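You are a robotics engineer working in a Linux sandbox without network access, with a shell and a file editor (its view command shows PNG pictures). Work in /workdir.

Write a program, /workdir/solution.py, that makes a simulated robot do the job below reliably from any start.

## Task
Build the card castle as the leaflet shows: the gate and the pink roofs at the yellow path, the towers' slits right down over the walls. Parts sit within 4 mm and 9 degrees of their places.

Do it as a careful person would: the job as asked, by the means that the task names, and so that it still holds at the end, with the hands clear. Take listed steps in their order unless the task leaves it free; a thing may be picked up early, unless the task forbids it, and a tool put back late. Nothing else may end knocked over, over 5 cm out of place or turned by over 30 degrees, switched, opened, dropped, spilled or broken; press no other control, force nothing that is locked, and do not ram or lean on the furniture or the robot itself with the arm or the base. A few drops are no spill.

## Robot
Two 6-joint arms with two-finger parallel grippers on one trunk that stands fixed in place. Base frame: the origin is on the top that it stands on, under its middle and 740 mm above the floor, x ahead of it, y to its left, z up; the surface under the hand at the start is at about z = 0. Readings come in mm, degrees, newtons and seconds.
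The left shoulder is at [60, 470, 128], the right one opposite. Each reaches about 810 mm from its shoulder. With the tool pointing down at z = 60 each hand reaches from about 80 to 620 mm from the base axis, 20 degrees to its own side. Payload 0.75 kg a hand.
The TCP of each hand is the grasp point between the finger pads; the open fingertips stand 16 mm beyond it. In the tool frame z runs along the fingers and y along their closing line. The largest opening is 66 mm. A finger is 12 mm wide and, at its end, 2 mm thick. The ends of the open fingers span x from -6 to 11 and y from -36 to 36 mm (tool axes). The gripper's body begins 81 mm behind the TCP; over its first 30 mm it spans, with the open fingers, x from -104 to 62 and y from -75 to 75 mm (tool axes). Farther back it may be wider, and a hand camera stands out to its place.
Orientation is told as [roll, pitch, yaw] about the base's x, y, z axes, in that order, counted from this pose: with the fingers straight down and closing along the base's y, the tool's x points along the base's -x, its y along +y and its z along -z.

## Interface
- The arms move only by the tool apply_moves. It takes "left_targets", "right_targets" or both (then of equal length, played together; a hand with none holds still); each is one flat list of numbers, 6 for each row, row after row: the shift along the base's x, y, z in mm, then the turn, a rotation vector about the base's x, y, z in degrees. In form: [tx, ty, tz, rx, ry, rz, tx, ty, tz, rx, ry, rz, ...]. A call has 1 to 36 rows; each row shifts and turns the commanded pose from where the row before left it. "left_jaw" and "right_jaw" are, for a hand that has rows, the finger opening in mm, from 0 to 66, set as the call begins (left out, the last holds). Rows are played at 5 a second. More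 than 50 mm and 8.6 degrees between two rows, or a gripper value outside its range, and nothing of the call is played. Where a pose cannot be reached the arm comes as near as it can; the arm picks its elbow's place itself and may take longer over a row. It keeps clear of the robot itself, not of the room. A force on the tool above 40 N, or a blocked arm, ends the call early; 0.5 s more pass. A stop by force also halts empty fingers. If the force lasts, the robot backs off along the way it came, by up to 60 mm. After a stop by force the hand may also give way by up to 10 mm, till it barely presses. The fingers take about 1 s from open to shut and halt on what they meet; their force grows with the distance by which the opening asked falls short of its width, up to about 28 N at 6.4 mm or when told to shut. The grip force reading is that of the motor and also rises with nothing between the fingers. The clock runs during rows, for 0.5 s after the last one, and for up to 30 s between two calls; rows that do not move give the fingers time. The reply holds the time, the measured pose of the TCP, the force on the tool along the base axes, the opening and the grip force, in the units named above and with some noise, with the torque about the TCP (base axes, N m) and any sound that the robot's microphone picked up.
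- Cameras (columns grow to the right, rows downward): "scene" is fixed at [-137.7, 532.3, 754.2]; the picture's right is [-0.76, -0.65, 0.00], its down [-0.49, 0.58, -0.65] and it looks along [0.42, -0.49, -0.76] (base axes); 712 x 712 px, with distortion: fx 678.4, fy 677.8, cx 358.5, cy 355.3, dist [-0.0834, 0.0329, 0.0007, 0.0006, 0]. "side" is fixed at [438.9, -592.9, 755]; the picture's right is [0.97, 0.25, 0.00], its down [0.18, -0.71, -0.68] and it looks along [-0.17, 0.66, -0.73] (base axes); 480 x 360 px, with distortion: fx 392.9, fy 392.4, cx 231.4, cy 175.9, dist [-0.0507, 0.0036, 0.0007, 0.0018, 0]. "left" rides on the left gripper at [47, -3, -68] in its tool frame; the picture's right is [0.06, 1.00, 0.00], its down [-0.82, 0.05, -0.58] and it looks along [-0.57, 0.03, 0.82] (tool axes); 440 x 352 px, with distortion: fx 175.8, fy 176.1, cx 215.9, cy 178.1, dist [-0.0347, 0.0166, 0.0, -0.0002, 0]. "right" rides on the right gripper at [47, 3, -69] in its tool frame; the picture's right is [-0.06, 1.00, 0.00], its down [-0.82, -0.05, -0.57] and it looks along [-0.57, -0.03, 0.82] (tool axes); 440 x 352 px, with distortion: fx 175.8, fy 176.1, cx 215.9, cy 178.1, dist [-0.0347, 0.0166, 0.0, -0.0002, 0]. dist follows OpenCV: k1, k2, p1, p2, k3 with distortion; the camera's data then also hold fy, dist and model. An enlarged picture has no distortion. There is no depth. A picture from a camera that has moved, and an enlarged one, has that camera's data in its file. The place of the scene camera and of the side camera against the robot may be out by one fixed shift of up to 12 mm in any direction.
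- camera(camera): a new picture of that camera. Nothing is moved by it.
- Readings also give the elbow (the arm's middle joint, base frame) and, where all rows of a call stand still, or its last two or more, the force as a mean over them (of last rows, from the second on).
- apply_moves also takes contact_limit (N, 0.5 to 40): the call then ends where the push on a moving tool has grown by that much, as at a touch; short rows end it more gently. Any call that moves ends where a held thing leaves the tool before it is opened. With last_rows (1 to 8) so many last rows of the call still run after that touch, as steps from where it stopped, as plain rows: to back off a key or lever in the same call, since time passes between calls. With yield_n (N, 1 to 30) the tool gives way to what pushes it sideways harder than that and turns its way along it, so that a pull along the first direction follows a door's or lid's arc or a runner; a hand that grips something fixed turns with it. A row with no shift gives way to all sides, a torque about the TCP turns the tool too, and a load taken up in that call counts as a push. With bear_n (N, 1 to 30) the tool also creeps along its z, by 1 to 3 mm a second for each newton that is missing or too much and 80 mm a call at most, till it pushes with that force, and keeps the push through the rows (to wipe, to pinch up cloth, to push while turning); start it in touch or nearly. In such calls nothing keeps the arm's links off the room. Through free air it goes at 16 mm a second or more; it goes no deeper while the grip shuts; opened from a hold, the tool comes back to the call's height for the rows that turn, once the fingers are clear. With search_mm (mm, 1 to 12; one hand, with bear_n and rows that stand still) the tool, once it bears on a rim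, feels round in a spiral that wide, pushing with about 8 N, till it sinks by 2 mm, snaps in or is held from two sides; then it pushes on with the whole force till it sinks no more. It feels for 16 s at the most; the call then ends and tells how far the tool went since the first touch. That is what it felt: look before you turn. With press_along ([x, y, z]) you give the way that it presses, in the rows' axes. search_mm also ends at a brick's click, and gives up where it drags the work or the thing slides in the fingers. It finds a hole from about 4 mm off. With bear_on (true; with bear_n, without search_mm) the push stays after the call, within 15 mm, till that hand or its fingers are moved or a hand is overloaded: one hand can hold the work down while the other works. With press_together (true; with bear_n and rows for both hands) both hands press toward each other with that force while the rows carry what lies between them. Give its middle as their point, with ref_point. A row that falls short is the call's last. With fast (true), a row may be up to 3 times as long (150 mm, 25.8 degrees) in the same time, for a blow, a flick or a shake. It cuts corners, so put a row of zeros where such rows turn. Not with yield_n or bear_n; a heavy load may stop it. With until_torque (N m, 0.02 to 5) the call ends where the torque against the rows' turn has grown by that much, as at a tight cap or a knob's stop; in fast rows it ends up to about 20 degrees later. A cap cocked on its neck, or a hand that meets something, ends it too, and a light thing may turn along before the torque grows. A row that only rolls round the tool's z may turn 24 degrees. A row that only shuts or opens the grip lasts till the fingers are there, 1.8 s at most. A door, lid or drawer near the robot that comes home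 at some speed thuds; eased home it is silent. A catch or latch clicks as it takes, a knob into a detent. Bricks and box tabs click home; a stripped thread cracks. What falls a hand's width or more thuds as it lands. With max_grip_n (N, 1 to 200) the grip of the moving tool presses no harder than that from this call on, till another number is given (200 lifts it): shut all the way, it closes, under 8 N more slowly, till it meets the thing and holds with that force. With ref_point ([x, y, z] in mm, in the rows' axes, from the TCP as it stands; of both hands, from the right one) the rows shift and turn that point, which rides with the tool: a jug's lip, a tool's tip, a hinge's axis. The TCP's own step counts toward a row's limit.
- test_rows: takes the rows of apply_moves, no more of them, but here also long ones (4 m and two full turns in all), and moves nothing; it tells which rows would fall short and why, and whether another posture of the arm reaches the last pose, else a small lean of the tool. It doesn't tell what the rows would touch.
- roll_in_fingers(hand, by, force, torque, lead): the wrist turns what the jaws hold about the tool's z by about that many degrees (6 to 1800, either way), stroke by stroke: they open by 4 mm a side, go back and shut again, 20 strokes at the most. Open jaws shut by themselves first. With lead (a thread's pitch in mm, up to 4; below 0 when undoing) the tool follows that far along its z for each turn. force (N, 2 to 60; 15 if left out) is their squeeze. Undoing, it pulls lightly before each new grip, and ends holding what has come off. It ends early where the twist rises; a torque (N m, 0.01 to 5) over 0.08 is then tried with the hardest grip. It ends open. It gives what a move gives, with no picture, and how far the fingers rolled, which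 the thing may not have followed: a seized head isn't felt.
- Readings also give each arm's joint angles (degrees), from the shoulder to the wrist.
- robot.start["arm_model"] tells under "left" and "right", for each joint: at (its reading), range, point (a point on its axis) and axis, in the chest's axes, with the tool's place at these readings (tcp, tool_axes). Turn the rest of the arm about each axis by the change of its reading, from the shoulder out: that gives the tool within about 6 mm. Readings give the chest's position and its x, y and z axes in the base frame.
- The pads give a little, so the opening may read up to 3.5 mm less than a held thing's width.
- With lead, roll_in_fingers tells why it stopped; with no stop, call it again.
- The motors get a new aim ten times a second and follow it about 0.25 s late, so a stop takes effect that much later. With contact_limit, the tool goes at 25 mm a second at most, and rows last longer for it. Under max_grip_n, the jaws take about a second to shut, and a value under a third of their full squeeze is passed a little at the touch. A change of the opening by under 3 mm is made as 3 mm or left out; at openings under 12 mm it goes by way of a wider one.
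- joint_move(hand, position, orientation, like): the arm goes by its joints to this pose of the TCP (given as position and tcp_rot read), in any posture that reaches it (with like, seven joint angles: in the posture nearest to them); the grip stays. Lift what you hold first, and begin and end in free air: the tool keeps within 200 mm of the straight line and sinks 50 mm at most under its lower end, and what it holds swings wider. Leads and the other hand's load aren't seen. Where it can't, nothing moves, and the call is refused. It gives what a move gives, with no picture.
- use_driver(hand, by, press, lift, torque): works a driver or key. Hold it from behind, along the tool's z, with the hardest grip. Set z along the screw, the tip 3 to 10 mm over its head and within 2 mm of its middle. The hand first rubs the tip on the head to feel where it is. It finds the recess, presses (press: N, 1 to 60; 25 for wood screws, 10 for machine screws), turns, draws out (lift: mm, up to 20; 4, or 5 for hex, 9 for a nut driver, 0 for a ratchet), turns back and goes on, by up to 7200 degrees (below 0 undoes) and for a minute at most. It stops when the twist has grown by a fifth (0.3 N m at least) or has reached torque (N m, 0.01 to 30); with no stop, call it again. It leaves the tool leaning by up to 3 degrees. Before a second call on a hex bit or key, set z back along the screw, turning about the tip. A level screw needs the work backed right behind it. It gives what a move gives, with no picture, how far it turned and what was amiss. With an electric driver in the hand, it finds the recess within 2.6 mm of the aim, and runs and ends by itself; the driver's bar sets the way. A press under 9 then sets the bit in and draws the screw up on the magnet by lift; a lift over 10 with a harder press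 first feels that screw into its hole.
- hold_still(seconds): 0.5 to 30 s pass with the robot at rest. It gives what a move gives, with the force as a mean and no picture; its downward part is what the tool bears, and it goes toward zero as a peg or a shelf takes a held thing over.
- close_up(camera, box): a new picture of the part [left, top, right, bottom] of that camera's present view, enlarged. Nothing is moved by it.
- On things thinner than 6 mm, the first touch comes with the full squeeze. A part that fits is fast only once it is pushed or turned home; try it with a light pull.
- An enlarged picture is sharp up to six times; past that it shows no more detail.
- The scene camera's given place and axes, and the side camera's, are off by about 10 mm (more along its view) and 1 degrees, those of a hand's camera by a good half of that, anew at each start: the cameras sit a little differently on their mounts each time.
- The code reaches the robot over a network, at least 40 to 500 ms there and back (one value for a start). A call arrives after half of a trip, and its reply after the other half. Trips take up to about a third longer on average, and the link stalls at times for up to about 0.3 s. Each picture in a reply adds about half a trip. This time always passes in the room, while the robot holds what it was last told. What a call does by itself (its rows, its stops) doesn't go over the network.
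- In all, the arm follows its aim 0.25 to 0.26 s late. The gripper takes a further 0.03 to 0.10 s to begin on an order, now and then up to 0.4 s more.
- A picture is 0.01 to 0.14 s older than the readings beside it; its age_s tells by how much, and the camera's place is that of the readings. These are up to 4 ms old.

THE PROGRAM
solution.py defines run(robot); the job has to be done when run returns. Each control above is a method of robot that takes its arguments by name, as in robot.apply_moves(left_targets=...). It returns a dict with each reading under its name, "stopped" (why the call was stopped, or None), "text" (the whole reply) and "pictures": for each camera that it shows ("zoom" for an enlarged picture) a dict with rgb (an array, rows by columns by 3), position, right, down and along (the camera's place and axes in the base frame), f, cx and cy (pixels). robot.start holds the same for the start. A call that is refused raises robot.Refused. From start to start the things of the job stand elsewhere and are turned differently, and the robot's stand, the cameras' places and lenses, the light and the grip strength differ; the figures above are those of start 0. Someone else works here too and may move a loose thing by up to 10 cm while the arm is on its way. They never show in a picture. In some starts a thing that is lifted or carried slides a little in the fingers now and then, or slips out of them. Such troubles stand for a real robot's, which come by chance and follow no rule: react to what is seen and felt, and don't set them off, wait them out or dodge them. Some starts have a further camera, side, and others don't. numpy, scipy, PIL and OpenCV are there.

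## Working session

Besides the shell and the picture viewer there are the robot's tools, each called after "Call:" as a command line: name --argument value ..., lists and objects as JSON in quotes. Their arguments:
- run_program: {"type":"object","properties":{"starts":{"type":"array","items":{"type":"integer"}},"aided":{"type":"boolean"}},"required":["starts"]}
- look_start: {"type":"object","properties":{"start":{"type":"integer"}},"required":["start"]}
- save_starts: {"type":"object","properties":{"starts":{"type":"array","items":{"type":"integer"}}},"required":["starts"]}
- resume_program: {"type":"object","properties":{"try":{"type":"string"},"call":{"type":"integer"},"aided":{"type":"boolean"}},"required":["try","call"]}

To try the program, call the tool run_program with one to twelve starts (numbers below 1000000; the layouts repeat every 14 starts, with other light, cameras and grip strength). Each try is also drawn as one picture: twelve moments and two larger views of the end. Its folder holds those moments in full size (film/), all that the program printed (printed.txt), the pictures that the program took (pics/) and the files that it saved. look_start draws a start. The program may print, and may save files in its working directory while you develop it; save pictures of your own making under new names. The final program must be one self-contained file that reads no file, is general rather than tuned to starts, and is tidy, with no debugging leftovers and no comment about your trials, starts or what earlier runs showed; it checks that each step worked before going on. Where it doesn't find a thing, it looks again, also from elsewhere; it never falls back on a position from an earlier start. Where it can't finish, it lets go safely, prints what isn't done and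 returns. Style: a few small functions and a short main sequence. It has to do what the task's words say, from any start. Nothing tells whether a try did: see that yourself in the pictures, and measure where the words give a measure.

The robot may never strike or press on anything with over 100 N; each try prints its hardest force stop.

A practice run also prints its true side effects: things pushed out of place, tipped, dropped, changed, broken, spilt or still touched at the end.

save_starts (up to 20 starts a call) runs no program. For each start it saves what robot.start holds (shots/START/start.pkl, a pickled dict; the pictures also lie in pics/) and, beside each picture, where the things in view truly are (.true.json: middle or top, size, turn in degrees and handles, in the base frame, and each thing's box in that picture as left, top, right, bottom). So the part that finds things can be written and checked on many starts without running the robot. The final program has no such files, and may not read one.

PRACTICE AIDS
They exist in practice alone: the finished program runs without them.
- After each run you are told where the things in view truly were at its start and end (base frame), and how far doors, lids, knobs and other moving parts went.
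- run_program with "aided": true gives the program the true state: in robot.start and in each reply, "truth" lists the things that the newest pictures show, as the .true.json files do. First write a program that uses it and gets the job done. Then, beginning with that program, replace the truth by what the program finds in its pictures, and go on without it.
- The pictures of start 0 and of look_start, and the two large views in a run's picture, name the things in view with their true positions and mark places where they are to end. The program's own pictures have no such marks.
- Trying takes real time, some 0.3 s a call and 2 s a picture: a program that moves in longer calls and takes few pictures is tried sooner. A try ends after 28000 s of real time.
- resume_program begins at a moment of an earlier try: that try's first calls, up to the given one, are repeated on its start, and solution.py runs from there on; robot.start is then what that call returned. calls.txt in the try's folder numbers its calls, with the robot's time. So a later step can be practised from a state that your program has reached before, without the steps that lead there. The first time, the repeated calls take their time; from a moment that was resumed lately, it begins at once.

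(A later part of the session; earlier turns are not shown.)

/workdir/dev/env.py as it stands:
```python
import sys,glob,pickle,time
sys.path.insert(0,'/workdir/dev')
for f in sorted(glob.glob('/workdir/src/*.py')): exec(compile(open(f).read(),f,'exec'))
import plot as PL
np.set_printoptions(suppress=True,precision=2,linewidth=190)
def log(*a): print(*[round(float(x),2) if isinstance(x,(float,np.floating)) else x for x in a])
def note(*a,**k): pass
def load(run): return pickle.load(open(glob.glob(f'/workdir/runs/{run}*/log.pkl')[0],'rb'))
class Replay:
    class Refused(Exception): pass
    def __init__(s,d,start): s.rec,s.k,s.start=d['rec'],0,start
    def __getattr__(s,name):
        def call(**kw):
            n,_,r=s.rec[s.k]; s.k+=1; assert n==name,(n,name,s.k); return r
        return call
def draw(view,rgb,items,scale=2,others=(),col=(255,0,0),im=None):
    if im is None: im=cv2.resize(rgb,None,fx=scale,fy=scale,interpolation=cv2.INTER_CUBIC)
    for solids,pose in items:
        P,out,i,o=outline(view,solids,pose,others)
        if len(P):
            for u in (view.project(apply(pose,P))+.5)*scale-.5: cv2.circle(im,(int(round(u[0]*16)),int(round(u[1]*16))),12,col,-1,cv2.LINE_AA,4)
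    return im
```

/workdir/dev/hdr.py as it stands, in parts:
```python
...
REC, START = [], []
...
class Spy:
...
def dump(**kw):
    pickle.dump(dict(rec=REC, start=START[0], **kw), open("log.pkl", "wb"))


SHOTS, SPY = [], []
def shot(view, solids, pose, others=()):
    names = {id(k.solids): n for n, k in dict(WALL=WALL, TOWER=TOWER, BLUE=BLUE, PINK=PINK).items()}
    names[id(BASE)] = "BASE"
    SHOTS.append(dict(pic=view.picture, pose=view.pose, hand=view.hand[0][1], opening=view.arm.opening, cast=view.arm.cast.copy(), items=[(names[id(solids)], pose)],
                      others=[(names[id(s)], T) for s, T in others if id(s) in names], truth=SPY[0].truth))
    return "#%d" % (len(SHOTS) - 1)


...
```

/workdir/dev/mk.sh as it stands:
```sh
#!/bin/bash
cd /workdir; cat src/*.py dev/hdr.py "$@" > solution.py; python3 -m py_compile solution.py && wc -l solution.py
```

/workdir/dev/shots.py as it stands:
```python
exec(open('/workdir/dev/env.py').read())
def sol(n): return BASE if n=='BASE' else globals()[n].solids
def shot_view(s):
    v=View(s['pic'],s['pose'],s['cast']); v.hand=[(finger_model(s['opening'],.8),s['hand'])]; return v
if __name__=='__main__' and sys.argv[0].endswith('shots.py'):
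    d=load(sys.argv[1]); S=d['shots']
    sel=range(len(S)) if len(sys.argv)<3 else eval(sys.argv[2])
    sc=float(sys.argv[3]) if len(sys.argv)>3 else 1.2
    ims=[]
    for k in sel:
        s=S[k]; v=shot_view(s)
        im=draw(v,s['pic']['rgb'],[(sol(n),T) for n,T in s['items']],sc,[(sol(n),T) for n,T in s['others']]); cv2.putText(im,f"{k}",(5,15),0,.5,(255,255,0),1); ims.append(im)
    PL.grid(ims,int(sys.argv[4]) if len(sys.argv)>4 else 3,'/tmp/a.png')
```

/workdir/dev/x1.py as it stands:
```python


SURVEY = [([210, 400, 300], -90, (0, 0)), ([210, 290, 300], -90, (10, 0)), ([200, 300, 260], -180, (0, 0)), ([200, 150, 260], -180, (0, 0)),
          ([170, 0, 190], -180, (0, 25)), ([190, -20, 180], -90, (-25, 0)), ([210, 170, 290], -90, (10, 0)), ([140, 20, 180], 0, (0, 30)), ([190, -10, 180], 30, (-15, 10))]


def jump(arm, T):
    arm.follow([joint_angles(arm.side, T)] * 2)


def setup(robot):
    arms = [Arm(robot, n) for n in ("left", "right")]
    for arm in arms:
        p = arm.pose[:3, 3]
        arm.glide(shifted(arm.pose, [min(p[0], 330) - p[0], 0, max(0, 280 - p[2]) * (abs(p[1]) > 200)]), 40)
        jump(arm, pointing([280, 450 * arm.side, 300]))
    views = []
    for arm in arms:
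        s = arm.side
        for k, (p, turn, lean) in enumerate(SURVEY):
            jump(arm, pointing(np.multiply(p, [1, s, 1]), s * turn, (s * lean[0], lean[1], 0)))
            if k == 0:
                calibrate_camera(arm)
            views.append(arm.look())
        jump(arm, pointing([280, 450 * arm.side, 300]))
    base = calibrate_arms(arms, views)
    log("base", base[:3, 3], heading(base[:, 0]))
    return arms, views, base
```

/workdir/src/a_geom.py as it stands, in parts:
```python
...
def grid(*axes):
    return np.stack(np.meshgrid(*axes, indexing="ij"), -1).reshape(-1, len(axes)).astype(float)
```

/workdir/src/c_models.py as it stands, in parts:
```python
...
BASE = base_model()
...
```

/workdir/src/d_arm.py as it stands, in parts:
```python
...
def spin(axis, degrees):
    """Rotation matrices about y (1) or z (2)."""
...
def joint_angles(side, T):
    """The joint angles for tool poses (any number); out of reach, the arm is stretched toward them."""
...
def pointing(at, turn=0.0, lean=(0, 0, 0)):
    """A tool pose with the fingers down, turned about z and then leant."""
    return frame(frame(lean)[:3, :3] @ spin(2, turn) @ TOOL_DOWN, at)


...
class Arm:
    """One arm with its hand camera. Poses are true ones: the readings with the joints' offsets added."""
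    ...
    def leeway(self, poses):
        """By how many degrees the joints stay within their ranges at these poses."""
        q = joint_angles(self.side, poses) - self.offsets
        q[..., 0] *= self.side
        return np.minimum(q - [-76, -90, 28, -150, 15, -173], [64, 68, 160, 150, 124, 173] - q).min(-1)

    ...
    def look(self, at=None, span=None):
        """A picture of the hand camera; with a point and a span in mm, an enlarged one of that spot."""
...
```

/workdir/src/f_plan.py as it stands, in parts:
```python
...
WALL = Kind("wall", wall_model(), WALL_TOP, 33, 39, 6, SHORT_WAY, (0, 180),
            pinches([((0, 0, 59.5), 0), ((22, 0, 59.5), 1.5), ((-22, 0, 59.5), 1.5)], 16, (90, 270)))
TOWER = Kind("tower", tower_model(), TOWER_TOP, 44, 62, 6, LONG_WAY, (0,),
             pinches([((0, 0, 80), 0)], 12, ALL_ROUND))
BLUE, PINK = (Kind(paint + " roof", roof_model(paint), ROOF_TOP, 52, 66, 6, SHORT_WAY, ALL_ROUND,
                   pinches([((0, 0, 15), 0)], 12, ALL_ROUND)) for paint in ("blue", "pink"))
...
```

View /tmp/a.png

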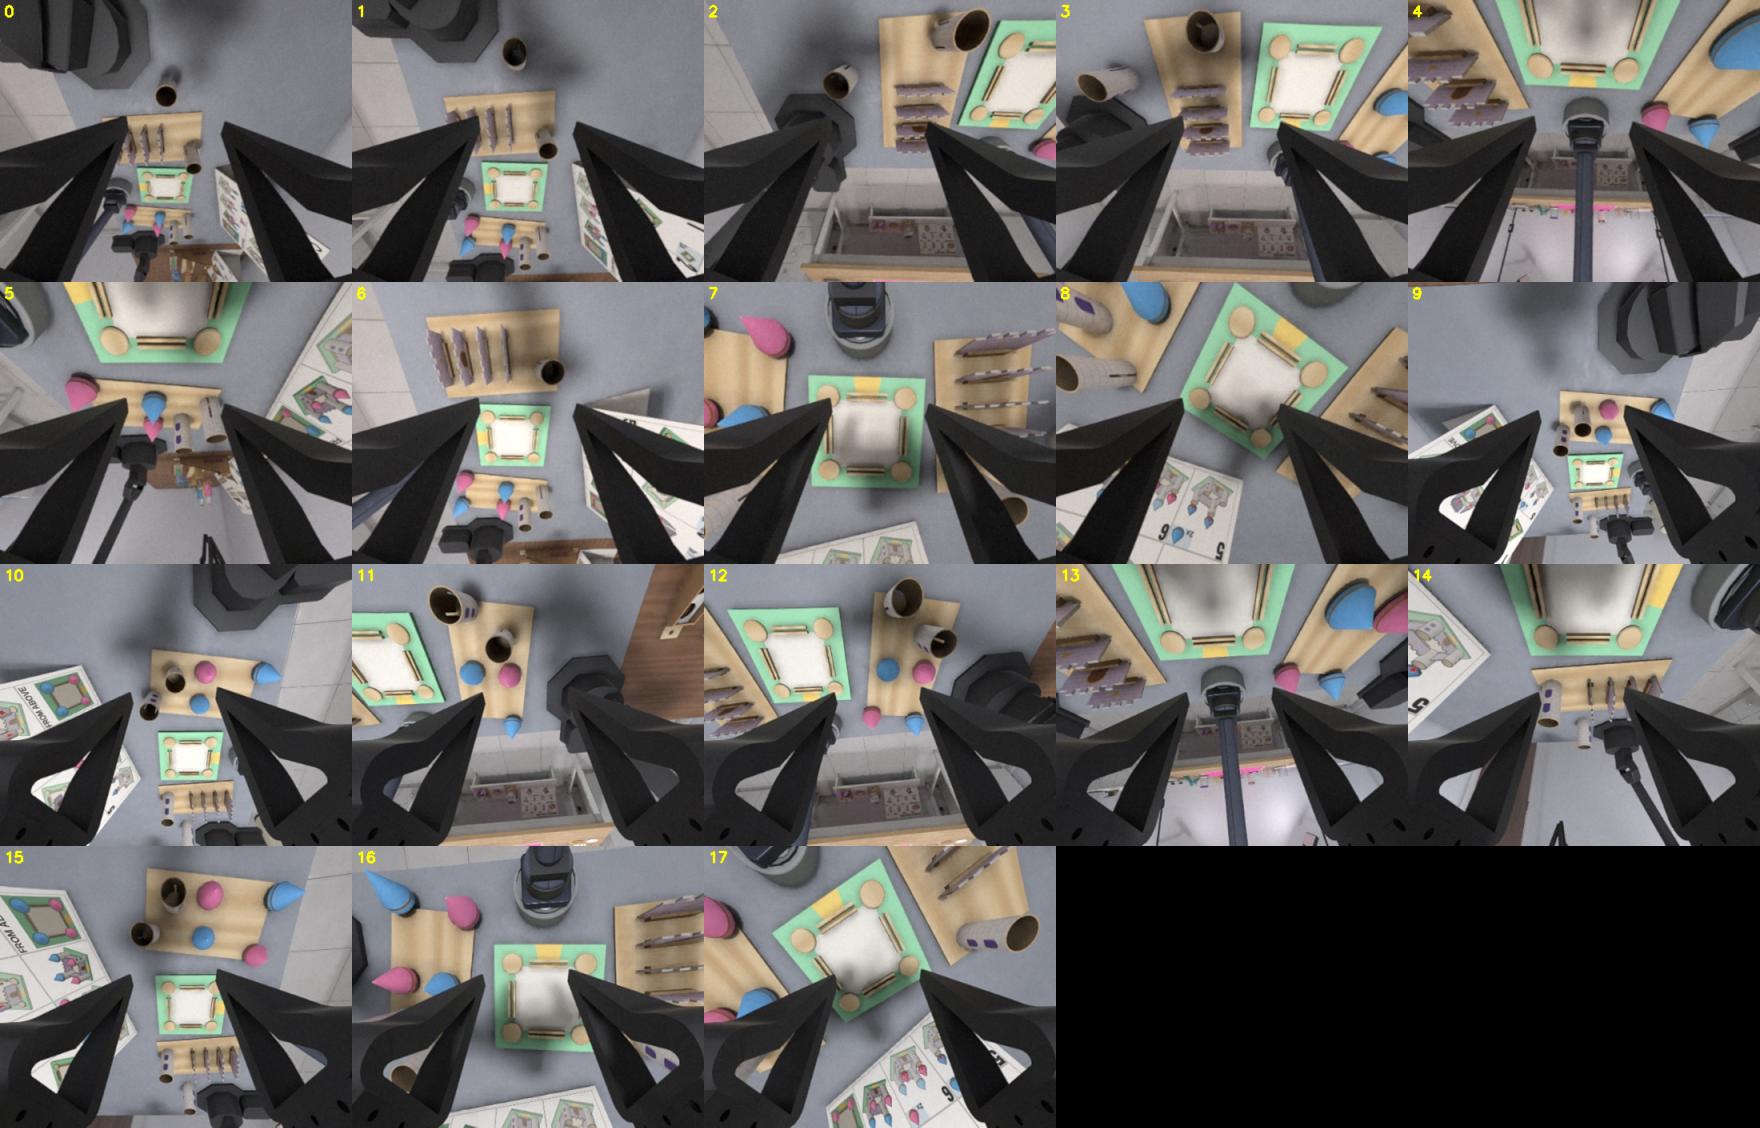

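```bash
cd /workdir; cat > dev/x5.py <<'EOF'


def stance(side, at, turn, lean):
    return pointing(np.multiply(at, [1, side, 1]), side * turn, lean * spin(2, side * turn) @ Y)


COVER = [([330, 420, 290], -140, -5), ([340, 260, 290], -175, -10), ([330, 90, 290], -160, 0), ([350, 280, 270], -125, -30), ([330, 130, 290], -60, 0),
         ([250, 330, 300], -20, -5), ([200, 150, 300], 0, -10), ([220, 130, 280], 65, -10), ([100, 190, 280], 45, -10), ([70, 200, 280], -110, 15)]


def run(robot):
    robot = Spy(robot)
    try:
        arms, views, base = setup(robot)
        for arm in arms:
            for at, turn, lean in COVER:
                T = stance(arm.side, at, turn, lean)
                log(arm.leeway(T))
                try:
                    jump(arm, T)
                except Stopped as e:
                    log("stopped", e, REC[-1][2]["text"][:300])
                views.append(arm.look())
            jump(arm, pointing([280, 450 * arm.side, 300]))
        for v in views:
            shot(v, BASE, base)
    except Exception:
        import traceback; log(traceback.format_exc())
    dump(shots=SHOTS, base=base, calib=[(a.offsets, a.mount) for a in arms])
EOF
cat > /tmp/t.py <<'EOF'
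exec(open('/workdir/dev/env.py').read()); exec(open('/workdir/dev/x5.py').read())
class A: side=1; offsets=np.zeros(6)
for c in COVER: T=stance(1,*c); print(c, Arm.leeway(A,T).round(1), joint_angles(1,T))
EOF
python3 /tmp/t.py; dev/mk.sh dev/x1.py dev/x5.py
```

```text
([330, 420, 290], -140, -5) 20.1 [ -7.8  -12.9   92.29  -3.81 103.95 131.39]
([340, 260, 290], -175, -10) 13.8 [-33.34   4.61  72.97  -6.59 110.17 139.8 ]
([330, 90, 290], -160, 0) 9.4 [-54.61  27.95  37.48   0.   114.57 105.39]
([350, 280, 270], -125, -30) 22.6 [-17.3    0.87  86.08 -29.07 101.41 103.95]
([330, 130, 290], -60, 0) 15.5 [-51.55  18.04  53.51   0.   108.46   8.45]
([250, 330, 300], -20, -5) 24.6 [-37.67 -24.75 100.55   1.54  99.43 -17.35]
([200, 150, 300], 0, -10) 4.2 [-71.78  -2.92  80.2    9.63  99.44 -69.93]
([220, 130, 280], 65, -10) 7.4 [ -68.63    8.88   69.28    7.62  108.62 -131.62]
([100, 190, 280], 45, -10) -11.1 [ -87.09   -9.74   91.5     7.66  104.85 -130.55]
([70, 200, 280], -110, 15) -15.4 [-91.38  -7.24  89.61   5.11 111.8   19.93]
1122 solution.py
```

```bash
cd /workdir; sed -i 's/(\[100, 190, 280\], 45, -10), (\[70, 200, 280\], -110, 15)/([160, 210, 290], 90, -5), ([150, 260, 280], -140, -15)/' dev/x5.py; python3 /tmp/t.py | tail -2; dev/mk.sh dev/x1.py dev/x5.py
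```

```text
([160, 210, 290], 90, -5) 5.8 [ -70.18  -11.24   90.65    1.76  105.29 -159.78]
([150, 260, 280], -140, -15) 22.3 [-53.75 -25.78 106.4  -15.12  98.09  83.94]
1122 solution.py
```

Call:
run_program --starts '[0,1,2,4,5,7,8,10,11,12,13,20]' --aided true

```text
start 0: the program ran to its end; ended at 153 s after 94 calls; force stops 0; side effects: none; picture: runs/017_start0/film.png
truly, at the start (base frame, mm): castle base middle [216.0, -49.0, 10.0], turned -91.0 degrees; gate wall middle [305.0, -262.0, 38.0], turned 91.0 degrees; slit tower middle [125.0, -329.0, 54.0], turned -120.0 degrees; pink tower roof middle [331.0, 156.0, 39.0], turned -110.0 degrees; castle wall middle [260.0, -262.0, 38.0], turned 91.0 degrees; slit tower middle [158.0, -217.0, 54.0], turned 116.0 degrees; pink tower roof middle [207.0, 243.0, 39.0], turned -67.0 degrees; castle wall middle [215.0, -263.0, 38.0], turned 91.0 degrees; slit tower middle [10.0, 195.0, 22.0], turned -78.0 degrees; blue tower roof middle [353.0, 271.0, 39.0], turned -75.0 degrees; castle wall middle [350.0, -261.0, 38.0], turned 91.0 degrees; slit tower middle [107.0, 293.0, 54.0], turned 130.0 degrees; blue tower roof middle [202.0, 112.0, 36.0], turned -134.0 degrees; tower board middle [219.0, 214.0, 3.0], turned 92.0 degrees; wall board middle [235.0, -263.0, 10.0], turned 91.0 degrees
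truly, at the end (base frame, mm): castle base middle [216.0, -49.0, 10.0], turned -91.0 degrees; gate wall middle [305.0, -262.0, 38.0], turned 91.0 degrees; slit tower middle [125.0, -329.0, 54.0], turned -120.0 degrees; pink tower roof middle [331.0, 156.0, 39.0], turned -110.0 degrees; castle wall middle [260.0, -262.0, 38.0], turned 91.0 degrees; slit tower middle [158.0, -217.0, 54.0], turned 116.0 degrees; pink tower roof middle [207.0, 243.0, 39.0], turned -67.0 degrees; castle wall middle [215.0, -263.0, 38.0], turned 91.0 degrees; slit tower middle [10.0, 195.0, 22.0], turned -78.0 degrees; blue tower roof middle [353.0, 271.0, 39.0], turned -75.0 degrees; castle wall middle [350.0, -261.0, 38.0], turned 91.0 degrees; slit tower middle [107.0, 293.0, 54.0], turned 130.0 degrees; blue tower roof middle [202.0, 112.0, 36.0], turned -134.0 degrees; wall board middle [235.0, -263.0, 10.0], turned 91.0 degrees; tower board middle [219.0, 214.0, 3.0], turned 92.0 degrees; green coin tube middle [142.0, 752.0, 35.0], turned -90.0 degrees

start 1: the program ran to its end; ended at 166 s after 94 calls; force stops 0; side effects: none; picture: runs/017_start1/film.png
truly, at the start (base frame, mm): castle base middle [210.0, -4.0, 10.0], turned -92.0 degrees; gate wall middle [55.0, 200.0, 38.0], turned -90.0 degrees; slit tower middle [239.0, 270.0, 54.0], turned -45.0 degrees; pink tower roof middle [44.0, -201.0, 39.0], turned 79.0 degrees; castle wall middle [100.0, 200.0, 38.0], turned -90.0 degrees; slit tower middle [257.0, 141.0, 54.0], turned 93.0 degrees; pink tower roof middle [153.0, -305.0, 39.0], turned -18.0 degrees; castle wall middle [145.0, 200.0, 38.0], turned -90.0 degrees; slit tower middle [309.0, -152.0, 22.0], turned 158.0 degrees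; blue tower roof middle [28.0, -286.0, 39.0], turned 79.0 degrees; castle wall middle [10.0, 200.0, 38.0], turned -90.0 degrees; slit tower middle [307.0, -313.0, 44.0], turned -93.0 degrees; blue tower roof middle [133.0, -218.0, 39.0], turned 79.0 degrees; coin chute middle [330.0, -695.0, 46.0], turned 180.0 degrees; tower board middle [125.0, -260.0, 3.0], turned -101.0 degrees; castle leaflet middle [443.0, -105.0, 133.0], turned -94.0 degrees
truly, at the end (base frame, mm): castle base middle [210.0, -4.0, 10.0], turned -92.0 degrees; gate wall middle [55.0, 200.0, 38.0], turned -90.0 degrees; slit tower middle [239.0, 270.0, 54.0], turned -45.0 degrees; pink tower roof middle [44.0, -201.0, 39.0], turned 79.0 degrees; castle wall middle [100.0, 200.0, 38.0], turned -90.0 degrees; slit tower middle [257.0, 141.0, 54.0], turned 93.0 degrees; pink tower roof middle [153.0, -305.0, 39.0], turned -18.0 degrees; castle wall middle [145.0, 200.0, 38.0], turned -90.0 degrees; slit tower middle [309.0, -152.0, 22.0], turned 158.0 degrees; blue tower roof middle [28.0, -286.0, 39.0], turned 79.0 degrees; castle wall middle [10.0, 200.0, 38.0], turned -90.0 degrees; slit tower middle [307.0, -313.0, 44.0], turned -93.0 degrees; blue tower roof middle [133.0, -218.0, 39.0], turned 79.0 degrees; coin chute middle [330.0, -695.0, 46.0], turned 180.0 degrees; tower board middle [125.0, -260.0, 3.0], turned -101.0 degrees; wall board middle [125.0, 200.0, 10.0], turned -90.0 degrees

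start 2: the program ran to its end; ended at 146 s after 94 calls; force stops 0; side effects: none; picture: runs/017_start2/film.png
truly, at the start (base frame, mm): castle base middle [160.0, -30.0, 10.0], turned -90.0 degrees; gate wall middle [40.0, 216.0, 38.0], turned -95.0 degrees; slit tower middle [211.0, 283.0, 54.0], turned -130.0 degrees; pink tower roof middle [7.0, -214.0, 39.0], turned 101.0 degrees; castle wall middle [85.0, 212.0, 38.0], turned -95.0 degrees; slit tower middle [138.0, 78.0, 33.0], turned -8.0 degrees; pink tower roof middle [135.0, -324.0, 39.0], turned 130.0 degrees; castle wall middle [130.0, 208.0, 38.0], turned -95.0 degrees; slit tower middle [211.0, -174.0, 54.0], turned -111.0 degrees; blue tower roof middle [25.0, -323.0, 39.0], turned 20.0 degrees; castle wall middle [-4.0, 220.0, 38.0], turned -95.0 degrees; slit tower middle [318.0, -292.0, 22.0], turned -86.0 degrees; blue tower roof middle [129.0, -187.0, 39.0], turned -76.0 degrees; coin chute middle [330.0, -695.0, 46.0], turned 180.0 degrees; tower board middle [110.0, -258.0, 3.0], turned -89.0 degrees; castle leaflet middle [438.0, -56.0, 133.0], turned -83.0 degrees
truly, at the end (base frame, mm): castle base middle [160.0, -30.0, 10.0], turned -90.0 degrees; gate wall middle [40.0, 216.0, 38.0], turned -95.0 degrees; slit tower middle [211.0, 283.0, 54.0], turned -130.0 degrees; pink tower roof middle [7.0, -214.0, 39.0], turned 101.0 degrees; castle wall middle [85.0, 212.0, 38.0], turned -95.0 degrees; slit tower middle [138.0, 78.0, 33.0], turned -8.0 degrees; pink tower roof middle [135.0, -324.0, 39.0], turned 130.0 degrees; castle wall middle [130.0, 208.0, 38.0], turned -95.0 degrees; slit tower middle [211.0, -174.0, 54.0], turned -111.0 degrees; blue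 tower roof middle [25.0, -323.0, 39.0], turned 20.0 degrees; castle wall middle [-4.0, 220.0, 38.0], turned -95.0 degrees; slit tower middle [318.0, -292.0, 22.0], turned -86.0 degrees; blue tower roof middle [129.0, -187.0, 39.0], turned -76.0 degrees; coin chute middle [330.0, -695.0, 46.0], turned 180.0 degrees; tower board middle [110.0, -258.0, 3.0], turned -89.0 degrees; wall board middle [110.0, 210.0, 10.0], turned -95.0 degrees

start 4: the program ran to its end; ended at 149 s after 94 calls; force stops 0; side effects: none; picture: runs/017_start4/film.png
truly, at the start (base frame, mm): castle base middle [182.0, 39.0, 10.0], turned -89.0 degrees; gate wall middle [35.0, 258.0, 38.0], turned -94.0 degrees; slit tower middle [160.0, 359.0, 50.0], turned -141.0 degrees; pink tower roof middle [3.0, -152.0, 39.0], turned -32.0 degrees; castle wall middle [80.0, 255.0, 38.0], turned -94.0 degrees; slit tower middle [232.0, 218.0, 54.0], turned 59.0 degrees; pink tower roof middle [117.0, -260.0, 39.0], turned 84.0 degrees; castle wall middle [125.0, 252.0, 38.0], turned -94.0 degrees; slit tower middle [244.0, -189.0, 54.0], turned -57.0 degrees; blue tower roof middle [2.0, -288.0, 39.0], turned -18.0 degrees; castle wall middle [-10.0, 262.0, 38.0], turned -94.0 degrees; slit tower middle [186.0, -257.0, 54.0], turned -103.0 degrees; blue tower roof middle [125.0, -120.0, 36.0], turned -176.0 degrees; tower board middle [122.0, -217.0, 3.0], turned -96.0 degrees; coin chute middle [330.0, -645.0, 46.0], turned 180.0 degrees
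truly, at the end (base frame, mm): castle base middle [182.0, 39.0, 10.0], turned -89.0 degrees; gate wall middle [35.0, 258.0, 38.0], turned -94.0 degrees; slit tower middle [160.0, 359.0, 50.0], turned -141.0 degrees; pink tower roof middle [3.0, -152.0, 39.0], turned -32.0 degrees; castle wall middle [80.0, 255.0, 38.0], turned -94.0 degrees; slit tower middle [232.0, 218.0, 54.0], turned 59.0 degrees; pink tower roof middle [117.0, -260.0, 39.0], turned 84.0 degrees; castle wall middle [125.0, 252.0, 38.0], turned -94.0 degrees; slit tower middle [244.0, -189.0, 54.0], turned -57.0 degrees; blue tower roof middle [2.0, -288.0, 39.0], turned -18.0 degrees; castle wall middle [-10.0, 262.0, 38.0], turned -94.0 degrees; slit tower middle [186.0, -257.0, 54.0], turned -103.0 degrees; blue tower roof middle [125.0, -120.0, 36.0], turned -176.0 degrees; coin chute middle [330.0, -645.0, 46.0], turned 180.0 degrees; wall board middle [105.0, 253.0, 10.0], turned -94.0 degrees; green coin tube middle [208.0, -752.0, 35.0], turned 90.0 degrees

start 5: the program ran to its end; ended at 184 s after 94 calls; force stops 0; side effects: none; picture: runs/017_start5/film.png
truly, at the start (base frame, mm): castle base middle [166.0, 21.0, 10.0], turned -87.0 degrees; gate wall middle [54.0, 255.0, 38.0], turned -85.0 degrees; slit tower middle [189.0, 336.0, 54.0], turned 81.0 degrees; pink tower roof middle [13.0, -168.0, 39.0], turned 106.0 degrees; castle wall middle [99.0, 259.0, 38.0], turned -85.0 degrees; slit tower middle [195.0, 246.0, 54.0], turned 18.0 degrees; pink tower roof middle [136.0, -308.0, 36.0], turned 5.0 degrees; castle wall middle [144.0, 263.0, 38.0], turned -85.0 degrees; slit tower middle [320.0, -85.0, 22.0], turned 100.0 degrees; blue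 tower roof middle [-8.0, -290.0, 39.0], turned 96.0 degrees; castle wall middle [10.0, 251.0, 38.0], turned -85.0 degrees; slit tower middle [217.0, -368.0, 22.0], turned 3.0 degrees; blue tower roof middle [125.0, -167.0, 39.0], turned 90.0 degrees; coin chute middle [330.0, -645.0, 46.0], turned -180.0 degrees; tower board middle [125.0, -210.0, 3.0], turned -90.0 degrees; castle leaflet middle [470.0, -90.0, 133.0], turned -85.0 degrees
truly, at the end (base frame, mm): castle base middle [166.0, 21.0, 10.0], turned -87.0 degrees; gate wall middle [54.0, 255.0, 38.0], turned -85.0 degrees; slit tower middle [189.0, 336.0, 54.0], turned 81.0 degrees; pink tower roof middle [13.0, -168.0, 39.0], turned 106.0 degrees; castle wall middle [99.0, 259.0, 38.0], turned -85.0 degrees; slit tower middle [195.0, 246.0, 54.0], turned 18.0 degrees; pink tower roof middle [136.0, -308.0, 36.0], turned 5.0 degrees; castle wall middle [144.0, 263.0, 38.0], turned -85.0 degrees; slit tower middle [320.0, -85.0, 22.0], turned 100.0 degrees; blue tower roof middle [-8.0, -290.0, 39.0], turned 96.0 degrees; castle wall middle [10.0, 251.0, 38.0], turned -85.0 degrees; slit tower middle [217.0, -368.0, 22.0], turned 3.0 degrees; blue tower roof middle [125.0, -167.0, 39.0], turned 90.0 degrees; coin chute middle [330.0, -645.0, 46.0], turned -180.0 degrees; wall board middle [124.0, 261.0, 10.0], turned -85.0 degrees; green coin tube middle [208.0, -752.0, 35.0], turned 90.0 degrees

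start 7: the program ran to its end; ended at 149 s after 94 calls; force stops 0; side effects: none; picture: runs/017_start7/film.png
truly, at the start (base frame, mm): castle base middle [192.0, 28.0, 10.0], turned 79.0 degrees; gate wall middle [245.0, -200.0, 38.0], turned 90.0 degrees; slit tower middle [101.0, -330.0, 48.0], turned 141.0 degrees; pink tower roof middle [299.0, 231.0, 39.0], turned -49.0 degrees; castle wall middle [200.0, -200.0, 38.0], turned 90.0 degrees; slit tower middle [37.0, -135.0, 54.0], turned -165.0 degrees; pink tower roof middle [178.0, 326.0, 39.0], turned 26.0 degrees; castle wall middle [155.0, -200.0, 38.0], turned 90.0 degrees; slit tower middle [43.0, 233.0, 54.0], turned -164.0 degrees; blue tower roof middle [284.0, 319.0, 39.0], turned 40.0 degrees; castle wall middle [290.0, -200.0, 38.0], turned 90.0 degrees; slit tower middle [-42.0, 274.0, 22.0], turned -97.0 degrees; blue tower roof middle [171.0, 227.0, 39.0], turned -92.0 degrees; tower board middle [173.0, 270.0, 3.0], turned 88.0 degrees; wall board middle [175.0, -200.0, 10.0], turned 90.0 degrees
truly, at the end (base frame, mm): castle base middle [192.0, 28.0, 10.0], turned 79.0 degrees; gate wall middle [245.0, -200.0, 38.0], turned 90.0 degrees; slit tower middle [101.0, -330.0, 48.0], turned 141.0 degrees; pink tower roof middle [299.0, 231.0, 39.0], turned -49.0 degrees; castle wall middle [200.0, -200.0, 38.0], turned 90.0 degrees; slit tower middle [37.0, -135.0, 54.0], turned -165.0 degrees; pink tower roof middle [178.0, 326.0, 39.0], turned 26.0 degrees; castle wall middle [155.0, -200.0, 38.0], turned 90.0 degrees; slit tower middle [43.0, 233.0, 54.0], turned -164.0 degrees; blue tower roof middle [284.0, 319.0, 39.0], turned 40.0 degrees; castle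 wall middle [290.0, -200.0, 38.0], turned 90.0 degrees; slit tower middle [-42.0, 274.0, 22.0], turned -97.0 degrees; blue tower roof middle [171.0, 227.0, 39.0], turned -92.0 degrees; tower board middle [173.0, 270.0, 3.0], turned 88.0 degrees; wall board middle [175.0, -200.0, 10.0], turned 90.0 degrees

start 8: the program ran to its end; ended at 152 s after 94 calls; force stops 0; side effects: none; picture: runs/017_start8/film.png
truly, at the start (base frame, mm): castle base middle [169.0, -32.0, 10.0], turned -93.0 degrees; gate wall middle [77.0, 184.0, 38.0], turned -87.0 degrees; slit tower middle [236.0, 327.0, 48.0], turned -120.0 degrees; pink tower roof middle [6.0, -196.0, 39.0], turned 75.0 degrees; castle wall middle [122.0, 187.0, 38.0], turned -87.0 degrees; slit tower middle [216.0, 168.0, 54.0], turned -19.0 degrees; pink tower roof middle [166.0, -272.0, 39.0], turned 96.0 degrees; castle wall middle [167.0, 189.0, 38.0], turned -87.0 degrees; slit tower middle [235.0, -191.0, 54.0], turned 2.0 degrees; blue tower roof middle [-17.0, -288.0, 36.0], turned -43.0 degrees; castle wall middle [32.0, 182.0, 38.0], turned -87.0 degrees; slit tower middle [248.0, -318.0, 54.0], turned 156.0 degrees; blue tower roof middle [143.0, -200.0, 39.0], turned -97.0 degrees; coin chute middle [330.0, -695.0, 46.0], turned -180.0 degrees; wall board middle [147.0, 188.0, 10.0], turned -87.0 degrees; tower board middle [137.0, -263.0, 3.0], turned -93.0 degrees
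truly, at the end (base frame, mm): castle base middle [169.0, -32.0, 10.0], turned -93.0 degrees; gate wall middle [77.0, 184.0, 38.0], turned -87.0 degrees; slit tower middle [236.0, 327.0, 48.0], turned -120.0 degrees; pink tower roof middle [6.0, -196.0, 39.0], turned 75.0 degrees; castle wall middle [122.0, 187.0, 38.0], turned -87.0 degrees; slit tower middle [216.0, 168.0, 54.0], turned -19.0 degrees; pink tower roof middle [166.0, -272.0, 39.0], turned 96.0 degrees; castle wall middle [167.0, 189.0, 38.0], turned -87.0 degrees; slit tower middle [235.0, -191.0, 54.0], turned 2.0 degrees; blue tower roof middle [-17.0, -288.0, 36.0], turned -43.0 degrees; castle wall middle [32.0, 182.0, 38.0], turned -87.0 degrees; slit tower middle [248.0, -318.0, 54.0], turned 156.0 degrees; blue tower roof middle [143.0, -200.0, 39.0], turned -97.0 degrees; coin chute middle [330.0, -695.0, 46.0], turned -180.0 degrees; tower board middle [137.0, -263.0, 3.0], turned -93.0 degrees; wall board middle [147.0, 188.0, 10.0], turned -87.0 degrees

start 10: the program ran to its end; ended at 154 s after 94 calls; force stops 0; side effects: none; picture: runs/017_start10/film.png
truly, at the start (base frame, mm): castle base middle [184.0, -7.0, 10.0], turned -91.0 degrees; gate wall middle [87.0, 215.0, 38.0], turned -94.0 degrees; slit tower middle [236.0, 273.0, 54.0], turned 144.0 degrees; pink tower roof middle [0.0, -174.0, 36.0], turned -8.0 degrees; castle wall middle [132.0, 211.0, 38.0], turned -94.0 degrees; slit tower middle [217.0, 152.0, 54.0], turned -13.0 degrees; pink tower roof middle [145.0, -345.0, 39.0], turned -26.0 degrees; castle wall middle [177.0, 208.0, 38.0], turned -94.0 degrees; slit tower middle [224.0, -122.0, 31.0], turned 7.0 degrees; blue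 tower roof middle [14.0, -282.0, 39.0], turned 0.0 degrees; castle wall middle [42.0, 218.0, 38.0], turned -94.0 degrees; slit tower middle [226.0, -305.0, 54.0], turned -118.0 degrees; blue tower roof middle [148.0, -222.0, 39.0], turned 85.0 degrees; castle leaflet middle [461.0, -93.0, 133.0], turned -96.0 degrees; tower board middle [144.0, -264.0, 3.0], turned -95.0 degrees; wall board middle [157.0, 210.0, 10.0], turned -94.0 degrees
truly, at the end (base frame, mm): castle base middle [184.0, -7.0, 10.0], turned -91.0 degrees; gate wall middle [87.0, 215.0, 38.0], turned -94.0 degrees; slit tower middle [236.0, 273.0, 54.0], turned 144.0 degrees; pink tower roof middle [0.0, -174.0, 36.0], turned -8.0 degrees; castle wall middle [132.0, 211.0, 38.0], turned -94.0 degrees; slit tower middle [217.0, 152.0, 54.0], turned -13.0 degrees; pink tower roof middle [145.0, -345.0, 39.0], turned -26.0 degrees; castle wall middle [177.0, 208.0, 38.0], turned -94.0 degrees; slit tower middle [224.0, -122.0, 31.0], turned 7.0 degrees; blue tower roof middle [14.0, -282.0, 39.0], turned 0.0 degrees; castle wall middle [42.0, 218.0, 38.0], turned -94.0 degrees; slit tower middle [226.0, -305.0, 54.0], turned -118.0 degrees; blue tower roof middle [148.0, -222.0, 39.0], turned 85.0 degrees; coin chute middle [330.0, -695.0, 46.0], turned -180.0 degrees; tower board middle [144.0, -264.0, 3.0], turned -95.0 degrees; wall board middle [157.0, 210.0, 10.0], turned -94.0 degrees

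start 11: the program ran to its end; ended at 145 s after 94 calls; force stops 0; side effects: none; picture: runs/017_start11/film.png
truly, at the start (base frame, mm): castle base middle [173.0, -42.0, 10.0], turned 85.0 degrees; gate wall middle [38.0, 201.0, 38.0], turned -90.0 degrees; slit tower middle [190.0, 285.0, 54.0], turned 29.0 degrees; pink tower roof middle [7.0, -256.0, 39.0], turned -172.0 degrees; castle wall middle [83.0, 202.0, 38.0], turned -90.0 degrees; slit tower middle [204.0, 160.0, 54.0], turned 110.0 degrees; pink tower roof middle [104.0, -298.0, 39.0], turned 89.0 degrees; castle wall middle [128.0, 202.0, 38.0], turned -90.0 degrees; slit tower middle [212.0, -204.0, 54.0], turned -147.0 degrees; blue tower roof middle [2.0, -330.0, 39.0], turned 5.0 degrees; castle wall middle [-7.0, 201.0, 38.0], turned -90.0 degrees; slit tower middle [168.0, -290.0, 54.0], turned -5.0 degrees; blue tower roof middle [105.0, -212.0, 39.0], turned 89.0 degrees; coin chute middle [330.0, -695.0, 46.0], turned -180.0 degrees; tower board middle [104.0, -255.0, 3.0], turned -91.0 degrees; wall board middle [108.0, 202.0, 10.0], turned -90.0 degrees
truly, at the end (base frame, mm): castle base middle [173.0, -42.0, 10.0], turned 85.0 degrees; gate wall middle [38.0, 201.0, 38.0], turned -90.0 degrees; slit tower middle [190.0, 285.0, 54.0], turned 29.0 degrees; pink tower roof middle [7.0, -256.0, 39.0], turned -172.0 degrees; castle wall middle [83.0, 202.0, 38.0], turned -90.0 degrees; slit tower middle [204.0, 160.0, 54.0], turned 110.0 degrees; pink tower roof middle [104.0, -298.0, 39.0], turned 89.0 degrees; castle wall middle [128.0, 202.0, 38.0], turned -90.0 degrees; slit tower middle [212.0, -204.0, 54.0], turned -147.0 degrees; blue tower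 roof middle [2.0, -330.0, 39.0], turned 5.0 degrees; castle wall middle [-7.0, 201.0, 38.0], turned -90.0 degrees; slit tower middle [168.0, -290.0, 54.0], turned -5.0 degrees; blue tower roof middle [105.0, -212.0, 39.0], turned 89.0 degrees; coin chute middle [330.0, -695.0, 46.0], turned -180.0 degrees; tower board middle [104.0, -255.0, 3.0], turned -91.0 degrees; wall board middle [108.0, 202.0, 10.0], turned -90.0 degrees

start 12: the program ran to its end; ended at 196 s after 94 calls; force stops 0; side effects: none; picture: runs/017_start12/film.png
truly, at the start (base frame, mm): castle base middle [160.0, 20.0, 10.0], turned -90.0 degrees; gate wall middle [51.0, 239.0, 38.0], turned -85.0 degrees; slit tower middle [228.0, 409.0, 22.0], turned -163.0 degrees; pink tower roof middle [44.0, -112.0, 36.0], turned 4.0 degrees; castle wall middle [95.0, 243.0, 38.0], turned -85.0 degrees; slit tower middle [227.0, 173.0, 54.0], turned 120.0 degrees; pink tower roof middle [125.0, -253.0, 39.0], turned 90.0 degrees; castle wall middle [140.0, 247.0, 38.0], turned -85.0 degrees; slit tower middle [198.0, -82.0, 34.0], turned 173.0 degrees; blue tower roof middle [4.0, -257.0, 39.0], turned -32.0 degrees; castle wall middle [6.0, 235.0, 38.0], turned -85.0 degrees; slit tower middle [251.0, -370.0, 22.0], turned 22.0 degrees; blue tower roof middle [125.0, -167.0, 39.0], turned 90.0 degrees; coin chute middle [330.0, -645.0, 46.0], turned 180.0 degrees; tower board middle [125.0, -210.0, 3.0], turned -90.0 degrees; castle leaflet middle [432.0, 4.0, 133.0], turned -105.0 degrees
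truly, at the end (base frame, mm): castle base middle [160.0, 20.0, 10.0], turned -90.0 degrees; gate wall middle [51.0, 239.0, 38.0], turned -85.0 degrees; slit tower middle [228.0, 409.0, 22.0], turned -163.0 degrees; pink tower roof middle [44.0, -112.0, 36.0], turned 4.0 degrees; castle wall middle [95.0, 243.0, 38.0], turned -85.0 degrees; slit tower middle [227.0, 173.0, 54.0], turned 120.0 degrees; pink tower roof middle [125.0, -253.0, 39.0], turned 90.0 degrees; castle wall middle [140.0, 247.0, 38.0], turned -85.0 degrees; slit tower middle [198.0, -82.0, 34.0], turned 173.0 degrees; blue tower roof middle [4.0, -257.0, 39.0], turned -32.0 degrees; castle wall middle [6.0, 235.0, 38.0], turned -85.0 degrees; slit tower middle [251.0, -370.0, 22.0], turned 22.0 degrees; blue tower roof middle [125.0, -167.0, 39.0], turned 90.0 degrees; coin chute middle [330.0, -645.0, 46.0], turned 180.0 degrees; wall board middle [120.0, 245.0, 10.0], turned -85.0 degrees; green coin tube middle [208.0, -752.0, 35.0], turned 90.0 degrees

start 13: the program ran to its end; ended at 148 s after 94 calls; force stops 0; side effects: none; picture: runs/017_start13/film.png
truly, at the start (base frame, mm): castle base middle [184.0, -36.0, 10.0], turned -91.0 degrees; gate wall middle [56.0, 208.0, 38.0], turned -92.0 degrees; slit tower middle [219.0, 276.0, 54.0], turned 19.0 degrees; pink tower roof middle [22.0, -195.0, 39.0], turned -159.0 degrees; castle wall middle [101.0, 206.0, 38.0], turned -92.0 degrees; slit tower middle [360.0, 99.0, 22.0], turned 29.0 degrees; pink tower roof middle [134.0, -275.0, 39.0], turned 173.0 degrees; castle wall middle [146.0, 204.0, 38.0], turned -92.0 degrees; slit tower middle [212.0, -214.0, 54.0], turned -17.0 degrees; blue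 tower roof middle [3.0, -309.0, 39.0], turned -45.0 degrees; castle wall middle [11.0, 210.0, 38.0], turned -92.0 degrees; slit tower middle [255.0, -325.0, 54.0], turned 166.0 degrees; blue tower roof middle [134.0, -193.0, 39.0], turned -53.0 degrees; coin chute middle [330.0, -695.0, 46.0], turned 180.0 degrees; tower board middle [135.0, -256.0, 3.0], turned -88.0 degrees; castle leaflet middle [509.0, -66.0, 133.0], turned -84.0 degrees
truly, at the end (base frame, mm): castle base middle [184.0, -36.0, 10.0], turned -91.0 degrees; gate wall middle [56.0, 208.0, 38.0], turned -92.0 degrees; slit tower middle [219.0, 276.0, 54.0], turned 19.0 degrees; pink tower roof middle [22.0, -195.0, 39.0], turned -159.0 degrees; castle wall middle [101.0, 206.0, 38.0], turned -92.0 degrees; slit tower middle [360.0, 99.0, 22.0], turned 29.0 degrees; pink tower roof middle [134.0, -275.0, 39.0], turned 173.0 degrees; castle wall middle [146.0, 204.0, 38.0], turned -92.0 degrees; slit tower middle [212.0, -214.0, 54.0], turned -17.0 degrees; blue tower roof middle [3.0, -309.0, 39.0], turned -45.0 degrees; castle wall middle [11.0, 210.0, 38.0], turned -92.0 degrees; slit tower middle [255.0, -325.0, 54.0], turned 166.0 degrees; blue tower roof middle [134.0, -193.0, 39.0], turned -53.0 degrees; coin chute middle [330.0, -695.0, 46.0], turned 180.0 degrees; tower board middle [135.0, -256.0, 3.0], turned -88.0 degrees; wall board middle [126.0, 205.0, 10.0], turned -92.0 degrees

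start 20: the program ran to its end; ended at 165 s after 94 calls; force stops 0; side effects: none; picture: runs/017_start20/film.png
truly, at the start (base frame, mm): castle base middle [166.0, 26.0, 10.0], turned -90.0 degrees; gate wall middle [74.0, 264.0, 38.0], turned -90.0 degrees; slit tower middle [217.0, 312.0, 54.0], turned 156.0 degrees; pink tower roof middle [21.0, -148.0, 39.0], turned -84.0 degrees; castle wall middle [119.0, 264.0, 38.0], turned -90.0 degrees; slit tower middle [209.0, 192.0, 54.0], turned -135.0 degrees; pink tower roof middle [141.0, -248.0, 39.0], turned 82.0 degrees; castle wall middle [164.0, 264.0, 38.0], turned -90.0 degrees; slit tower middle [258.0, -146.0, 54.0], turned 157.0 degrees; blue tower roof middle [16.0, -285.0, 36.0], turned 112.0 degrees; castle wall middle [29.0, 265.0, 38.0], turned -90.0 degrees; slit tower middle [256.0, -259.0, 54.0], turned -142.0 degrees; blue tower roof middle [153.0, -163.0, 39.0], turned 82.0 degrees; coin chute middle [330.0, -645.0, 46.0], turned -180.0 degrees; wall board middle [144.0, 264.0, 10.0], turned -90.0 degrees; tower board middle [147.0, -205.0, 3.0], turned -98.0 degrees
truly, at the end (base frame, mm): castle base middle [166.0, 26.0, 10.0], turned -90.0 degrees; gate wall middle [74.0, 264.0, 38.0], turned -90.0 degrees; slit tower middle [217.0, 312.0, 54.0], turned 156.0 degrees; pink tower roof middle [21.0, -148.0, 39.0], turned -84.0 degrees; castle wall middle [119.0, 264.0, 38.0], turned -90.0 degrees; slit tower middle [209.0, 192.0, 54.0], turned -135.0 degrees; pink tower roof middle [141.0, -248.0, 39.0], turned 82.0 degrees; castle wall middle [164.0, 264.0, 38.0], turned -90.0 degrees; slit tower middle [258.0, -146.0, 54.0], turned 157.0 degrees;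 blue tower roof middle [16.0, -285.0, 36.0], turned 112.0 degrees; castle wall middle [29.0, 265.0, 38.0], turned -90.0 degrees; slit tower middle [256.0, -259.0, 54.0], turned -142.0 degrees; blue tower roof middle [153.0, -163.0, 39.0], turned 82.0 degrees; coin chute middle [330.0, -645.0, 46.0], turned -180.0 degrees; wall board middle [144.0, 264.0, 10.0], turned -90.0 degrees; green coin tube middle [208.0, -752.0, 35.0], turned 90.0 degrees
```

```bash
cd /workdir; tail -qn2 runs/017_start*/log.txt | grep -v "^ *[0-9]* [0-9.]*$" | head; grep -h "calibration\|stopped\|Trace" runs/017_start*/log.txt | cut -c1-60; cat > dev/det.py <<'EOF'
exec(open('/workdir/dev/shots.py').read().split("if __name__")[0])
import json,os
KN={'castle wall':WALL,'gate wall':WALL,'slit tower':TOWER,'blue tower roof':BLUE,'pink tower roof':PINK}
class FakeArm:
    def __init__(s,side): s.side=side; s.cast=np.zeros(2)
def survey(run):
    f=f'/tmp/sv_{run}.pkl'
    if not os.path.exists(f):
        d=load(run); th={}
        for _,_,r in [(0,0,d['start'])]+d['rec']:
            for t in r.get('truth') or []: th[t['name'],tuple(np.round(np.array(t['centre'])/20))]=t
        pickle.dump(dict(shots=d['shots'],base=d['base'],truth=list(th.values())),open(f,'wb'))
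    d=pickle.load(open(f,'rb')); arms=FakeArm(1),FakeArm(-1); V=[]
    for k,s in enumerate(d['shots']):
        v=shot_view(s); v.arm=arms[(k//9 if k<18 else (k-18)//10)]; v.opening=s['opening']; V.append(v)
    return arms,V,d['base'],d['truth']
STARTS=[0,1,2,4,5,7,8,10,11,12,13,20]
EOF
cat > /tmp/t.py <<'EOF'
exec(open('/workdir/dev/det.py').read())
arms,V,base,T=survey('017_start12')
ims=[v.picture['rgb'][:230].copy() for v in V[18:]]
for k,i in enumerate(ims): cv2.putText(i,str(k),(5,20),0,.6,(255,255,0),2)
PL.grid(ims,4,'/tmp/a.png')
for s in STARTS:
    for t in survey(f'017_start{s}')[3]:
        if 'leaflet' in t['name']: print(s,{k:v for k,v in t.items() if k!='box'})
EOF
python3 /tmp/t.py | cut -c1-220
```

```text
   49 calibration 18 15 [  0.7  -1.    1.   -3.4  -1.2  -2.7
   48 calibration 18 16 [-0.6  0.1 -0.1  0.6  1.5 -0.4 -0.5 
   46 calibration 18 9 [  0.1   0.1   0.3  -2.1  -1.6   0.7 
   55 calibration 18 16 [-1.8 -0.2  0.3  2.4 -1.2  4.   0.7 
   54 calibration 18 16 [  0.1  -0.3   0.7  -2.6  -0.5  -0.9
   58 calibration 18 18 [ -1.6   0.6  -0.3   1.5  -3.2  -1.4
   48 calibration 18 16 [-1.3 -0.   0.5  5.3 -0.9  4.2 -0.4 
   50 calibration 18 10 [  0.8  -1.1   1.2  -1.5   2.1  -1.3
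   50 calibration 18 17 [  0.5  -0.1   0.4  -2.   -1.2   0.5
   58 calibration 18 18 [ 0.2  0.3  0.3  0.1  0.3 -0.6 -0.2 
   41 calibration 18 3 [  0.    0.    0.    0.    0.    0.  
   49 calibration 18 17 [-0.6  0.1  0.2  2.5 -0.2 -0.1 -0.1 
0 {'name': 'castle leaflet', 'centre': [-171.0, 109.0, 133.0], 'size': [420.0, 193.0, 265.0], 'yaw': 93.0, 'tilt': 0, 'foot_top_z': [0.0, 265.0]}
1 {'name': 'castle leaflet', 'centre': [461.0, -93.0, 133.0], 'size': [420.0, 193.0, 265.0], 'yaw': -96.0, 'tilt': 0, 'foot_top_z': [0.0, 265.0]}
2 {'name': 'castle leaflet', 'centre': [438.0, -56.0, 133.0], 'size': [420.0, 193.0, 265.0], 'yaw': -83.0, 'tilt': 0, 'foot_top_z': [0.0, 265.0]}
4 {'name': 'castle leaflet', 'centre': [498.0, -4.0, 133.0], 'size': [420.0, 193.0, 265.0], 'yaw': -81.0, 'tilt': 0, 'foot_top_z': [0.0, 265.0]}
5 {'name': 'castle leaflet', 'centre': [470.0, -90.0, 133.0], 'size': [420.0, 193.0, 265.0], 'yaw': -85.0, 'tilt': 0, 'foot_top_z': [0.0, 265.0]}
7 {'name': 'castle leaflet', 'centre': [-195.0, 66.0, 133.0], 'size': [420.0, 193.0, 265.0], 'yaw': 88.0, 'tilt': 0, 'foot_top_z': [0.0, 265.0]}
8 {'name': 'castle leaflet', 'centre': [485.0, -133.0, 133.0], 'size': [420.0, 193.0, 265.0], 'yaw': -109.0, 'tilt': 0, 'foot_top_z': [0.0, 265.0]}
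10 {'name': 'castle leaflet', 'centre': [461.0, -93.0, 133.0], 'size': [420.0, 193.0, 265.0], 'yaw': -96.0, 'tilt': 0, 'foot_top_z': [0.0, 265.0]}
11 {'name': 'castle leaflet', 'centre': [422.0, -80.0, 133.0], 'size': [420.0, 193.0, 265.0], 'yaw': -86.0, 'tilt': 0, 'foot_top_z': [0.0, 265.0]}
12 {'name': 'castle leaflet', 'centre': [432.0, 4.0, 133.0], 'size': [420.0, 193.0, 265.0], 'yaw': -105.0, 'tilt': 0, 'foot_top_z': [0.0, 265.0]}
13 {'name': 'castle leaflet', 'centre': [509.0, -66.0, 133.0], 'size': [420.0, 193.0, 265.0], 'yaw': -84.0, 'tilt': 0, 'foot_top_z': [0.0, 265.0]}
20 {'name': 'castle leaflet', 'centre': [455.0, 47.0, 133.0], 'size': [420.0, 193.0, 265.0], 'yaw': -78.0, 'tilt': 0, 'foot_top_z': [0.0, 265.0]}
```

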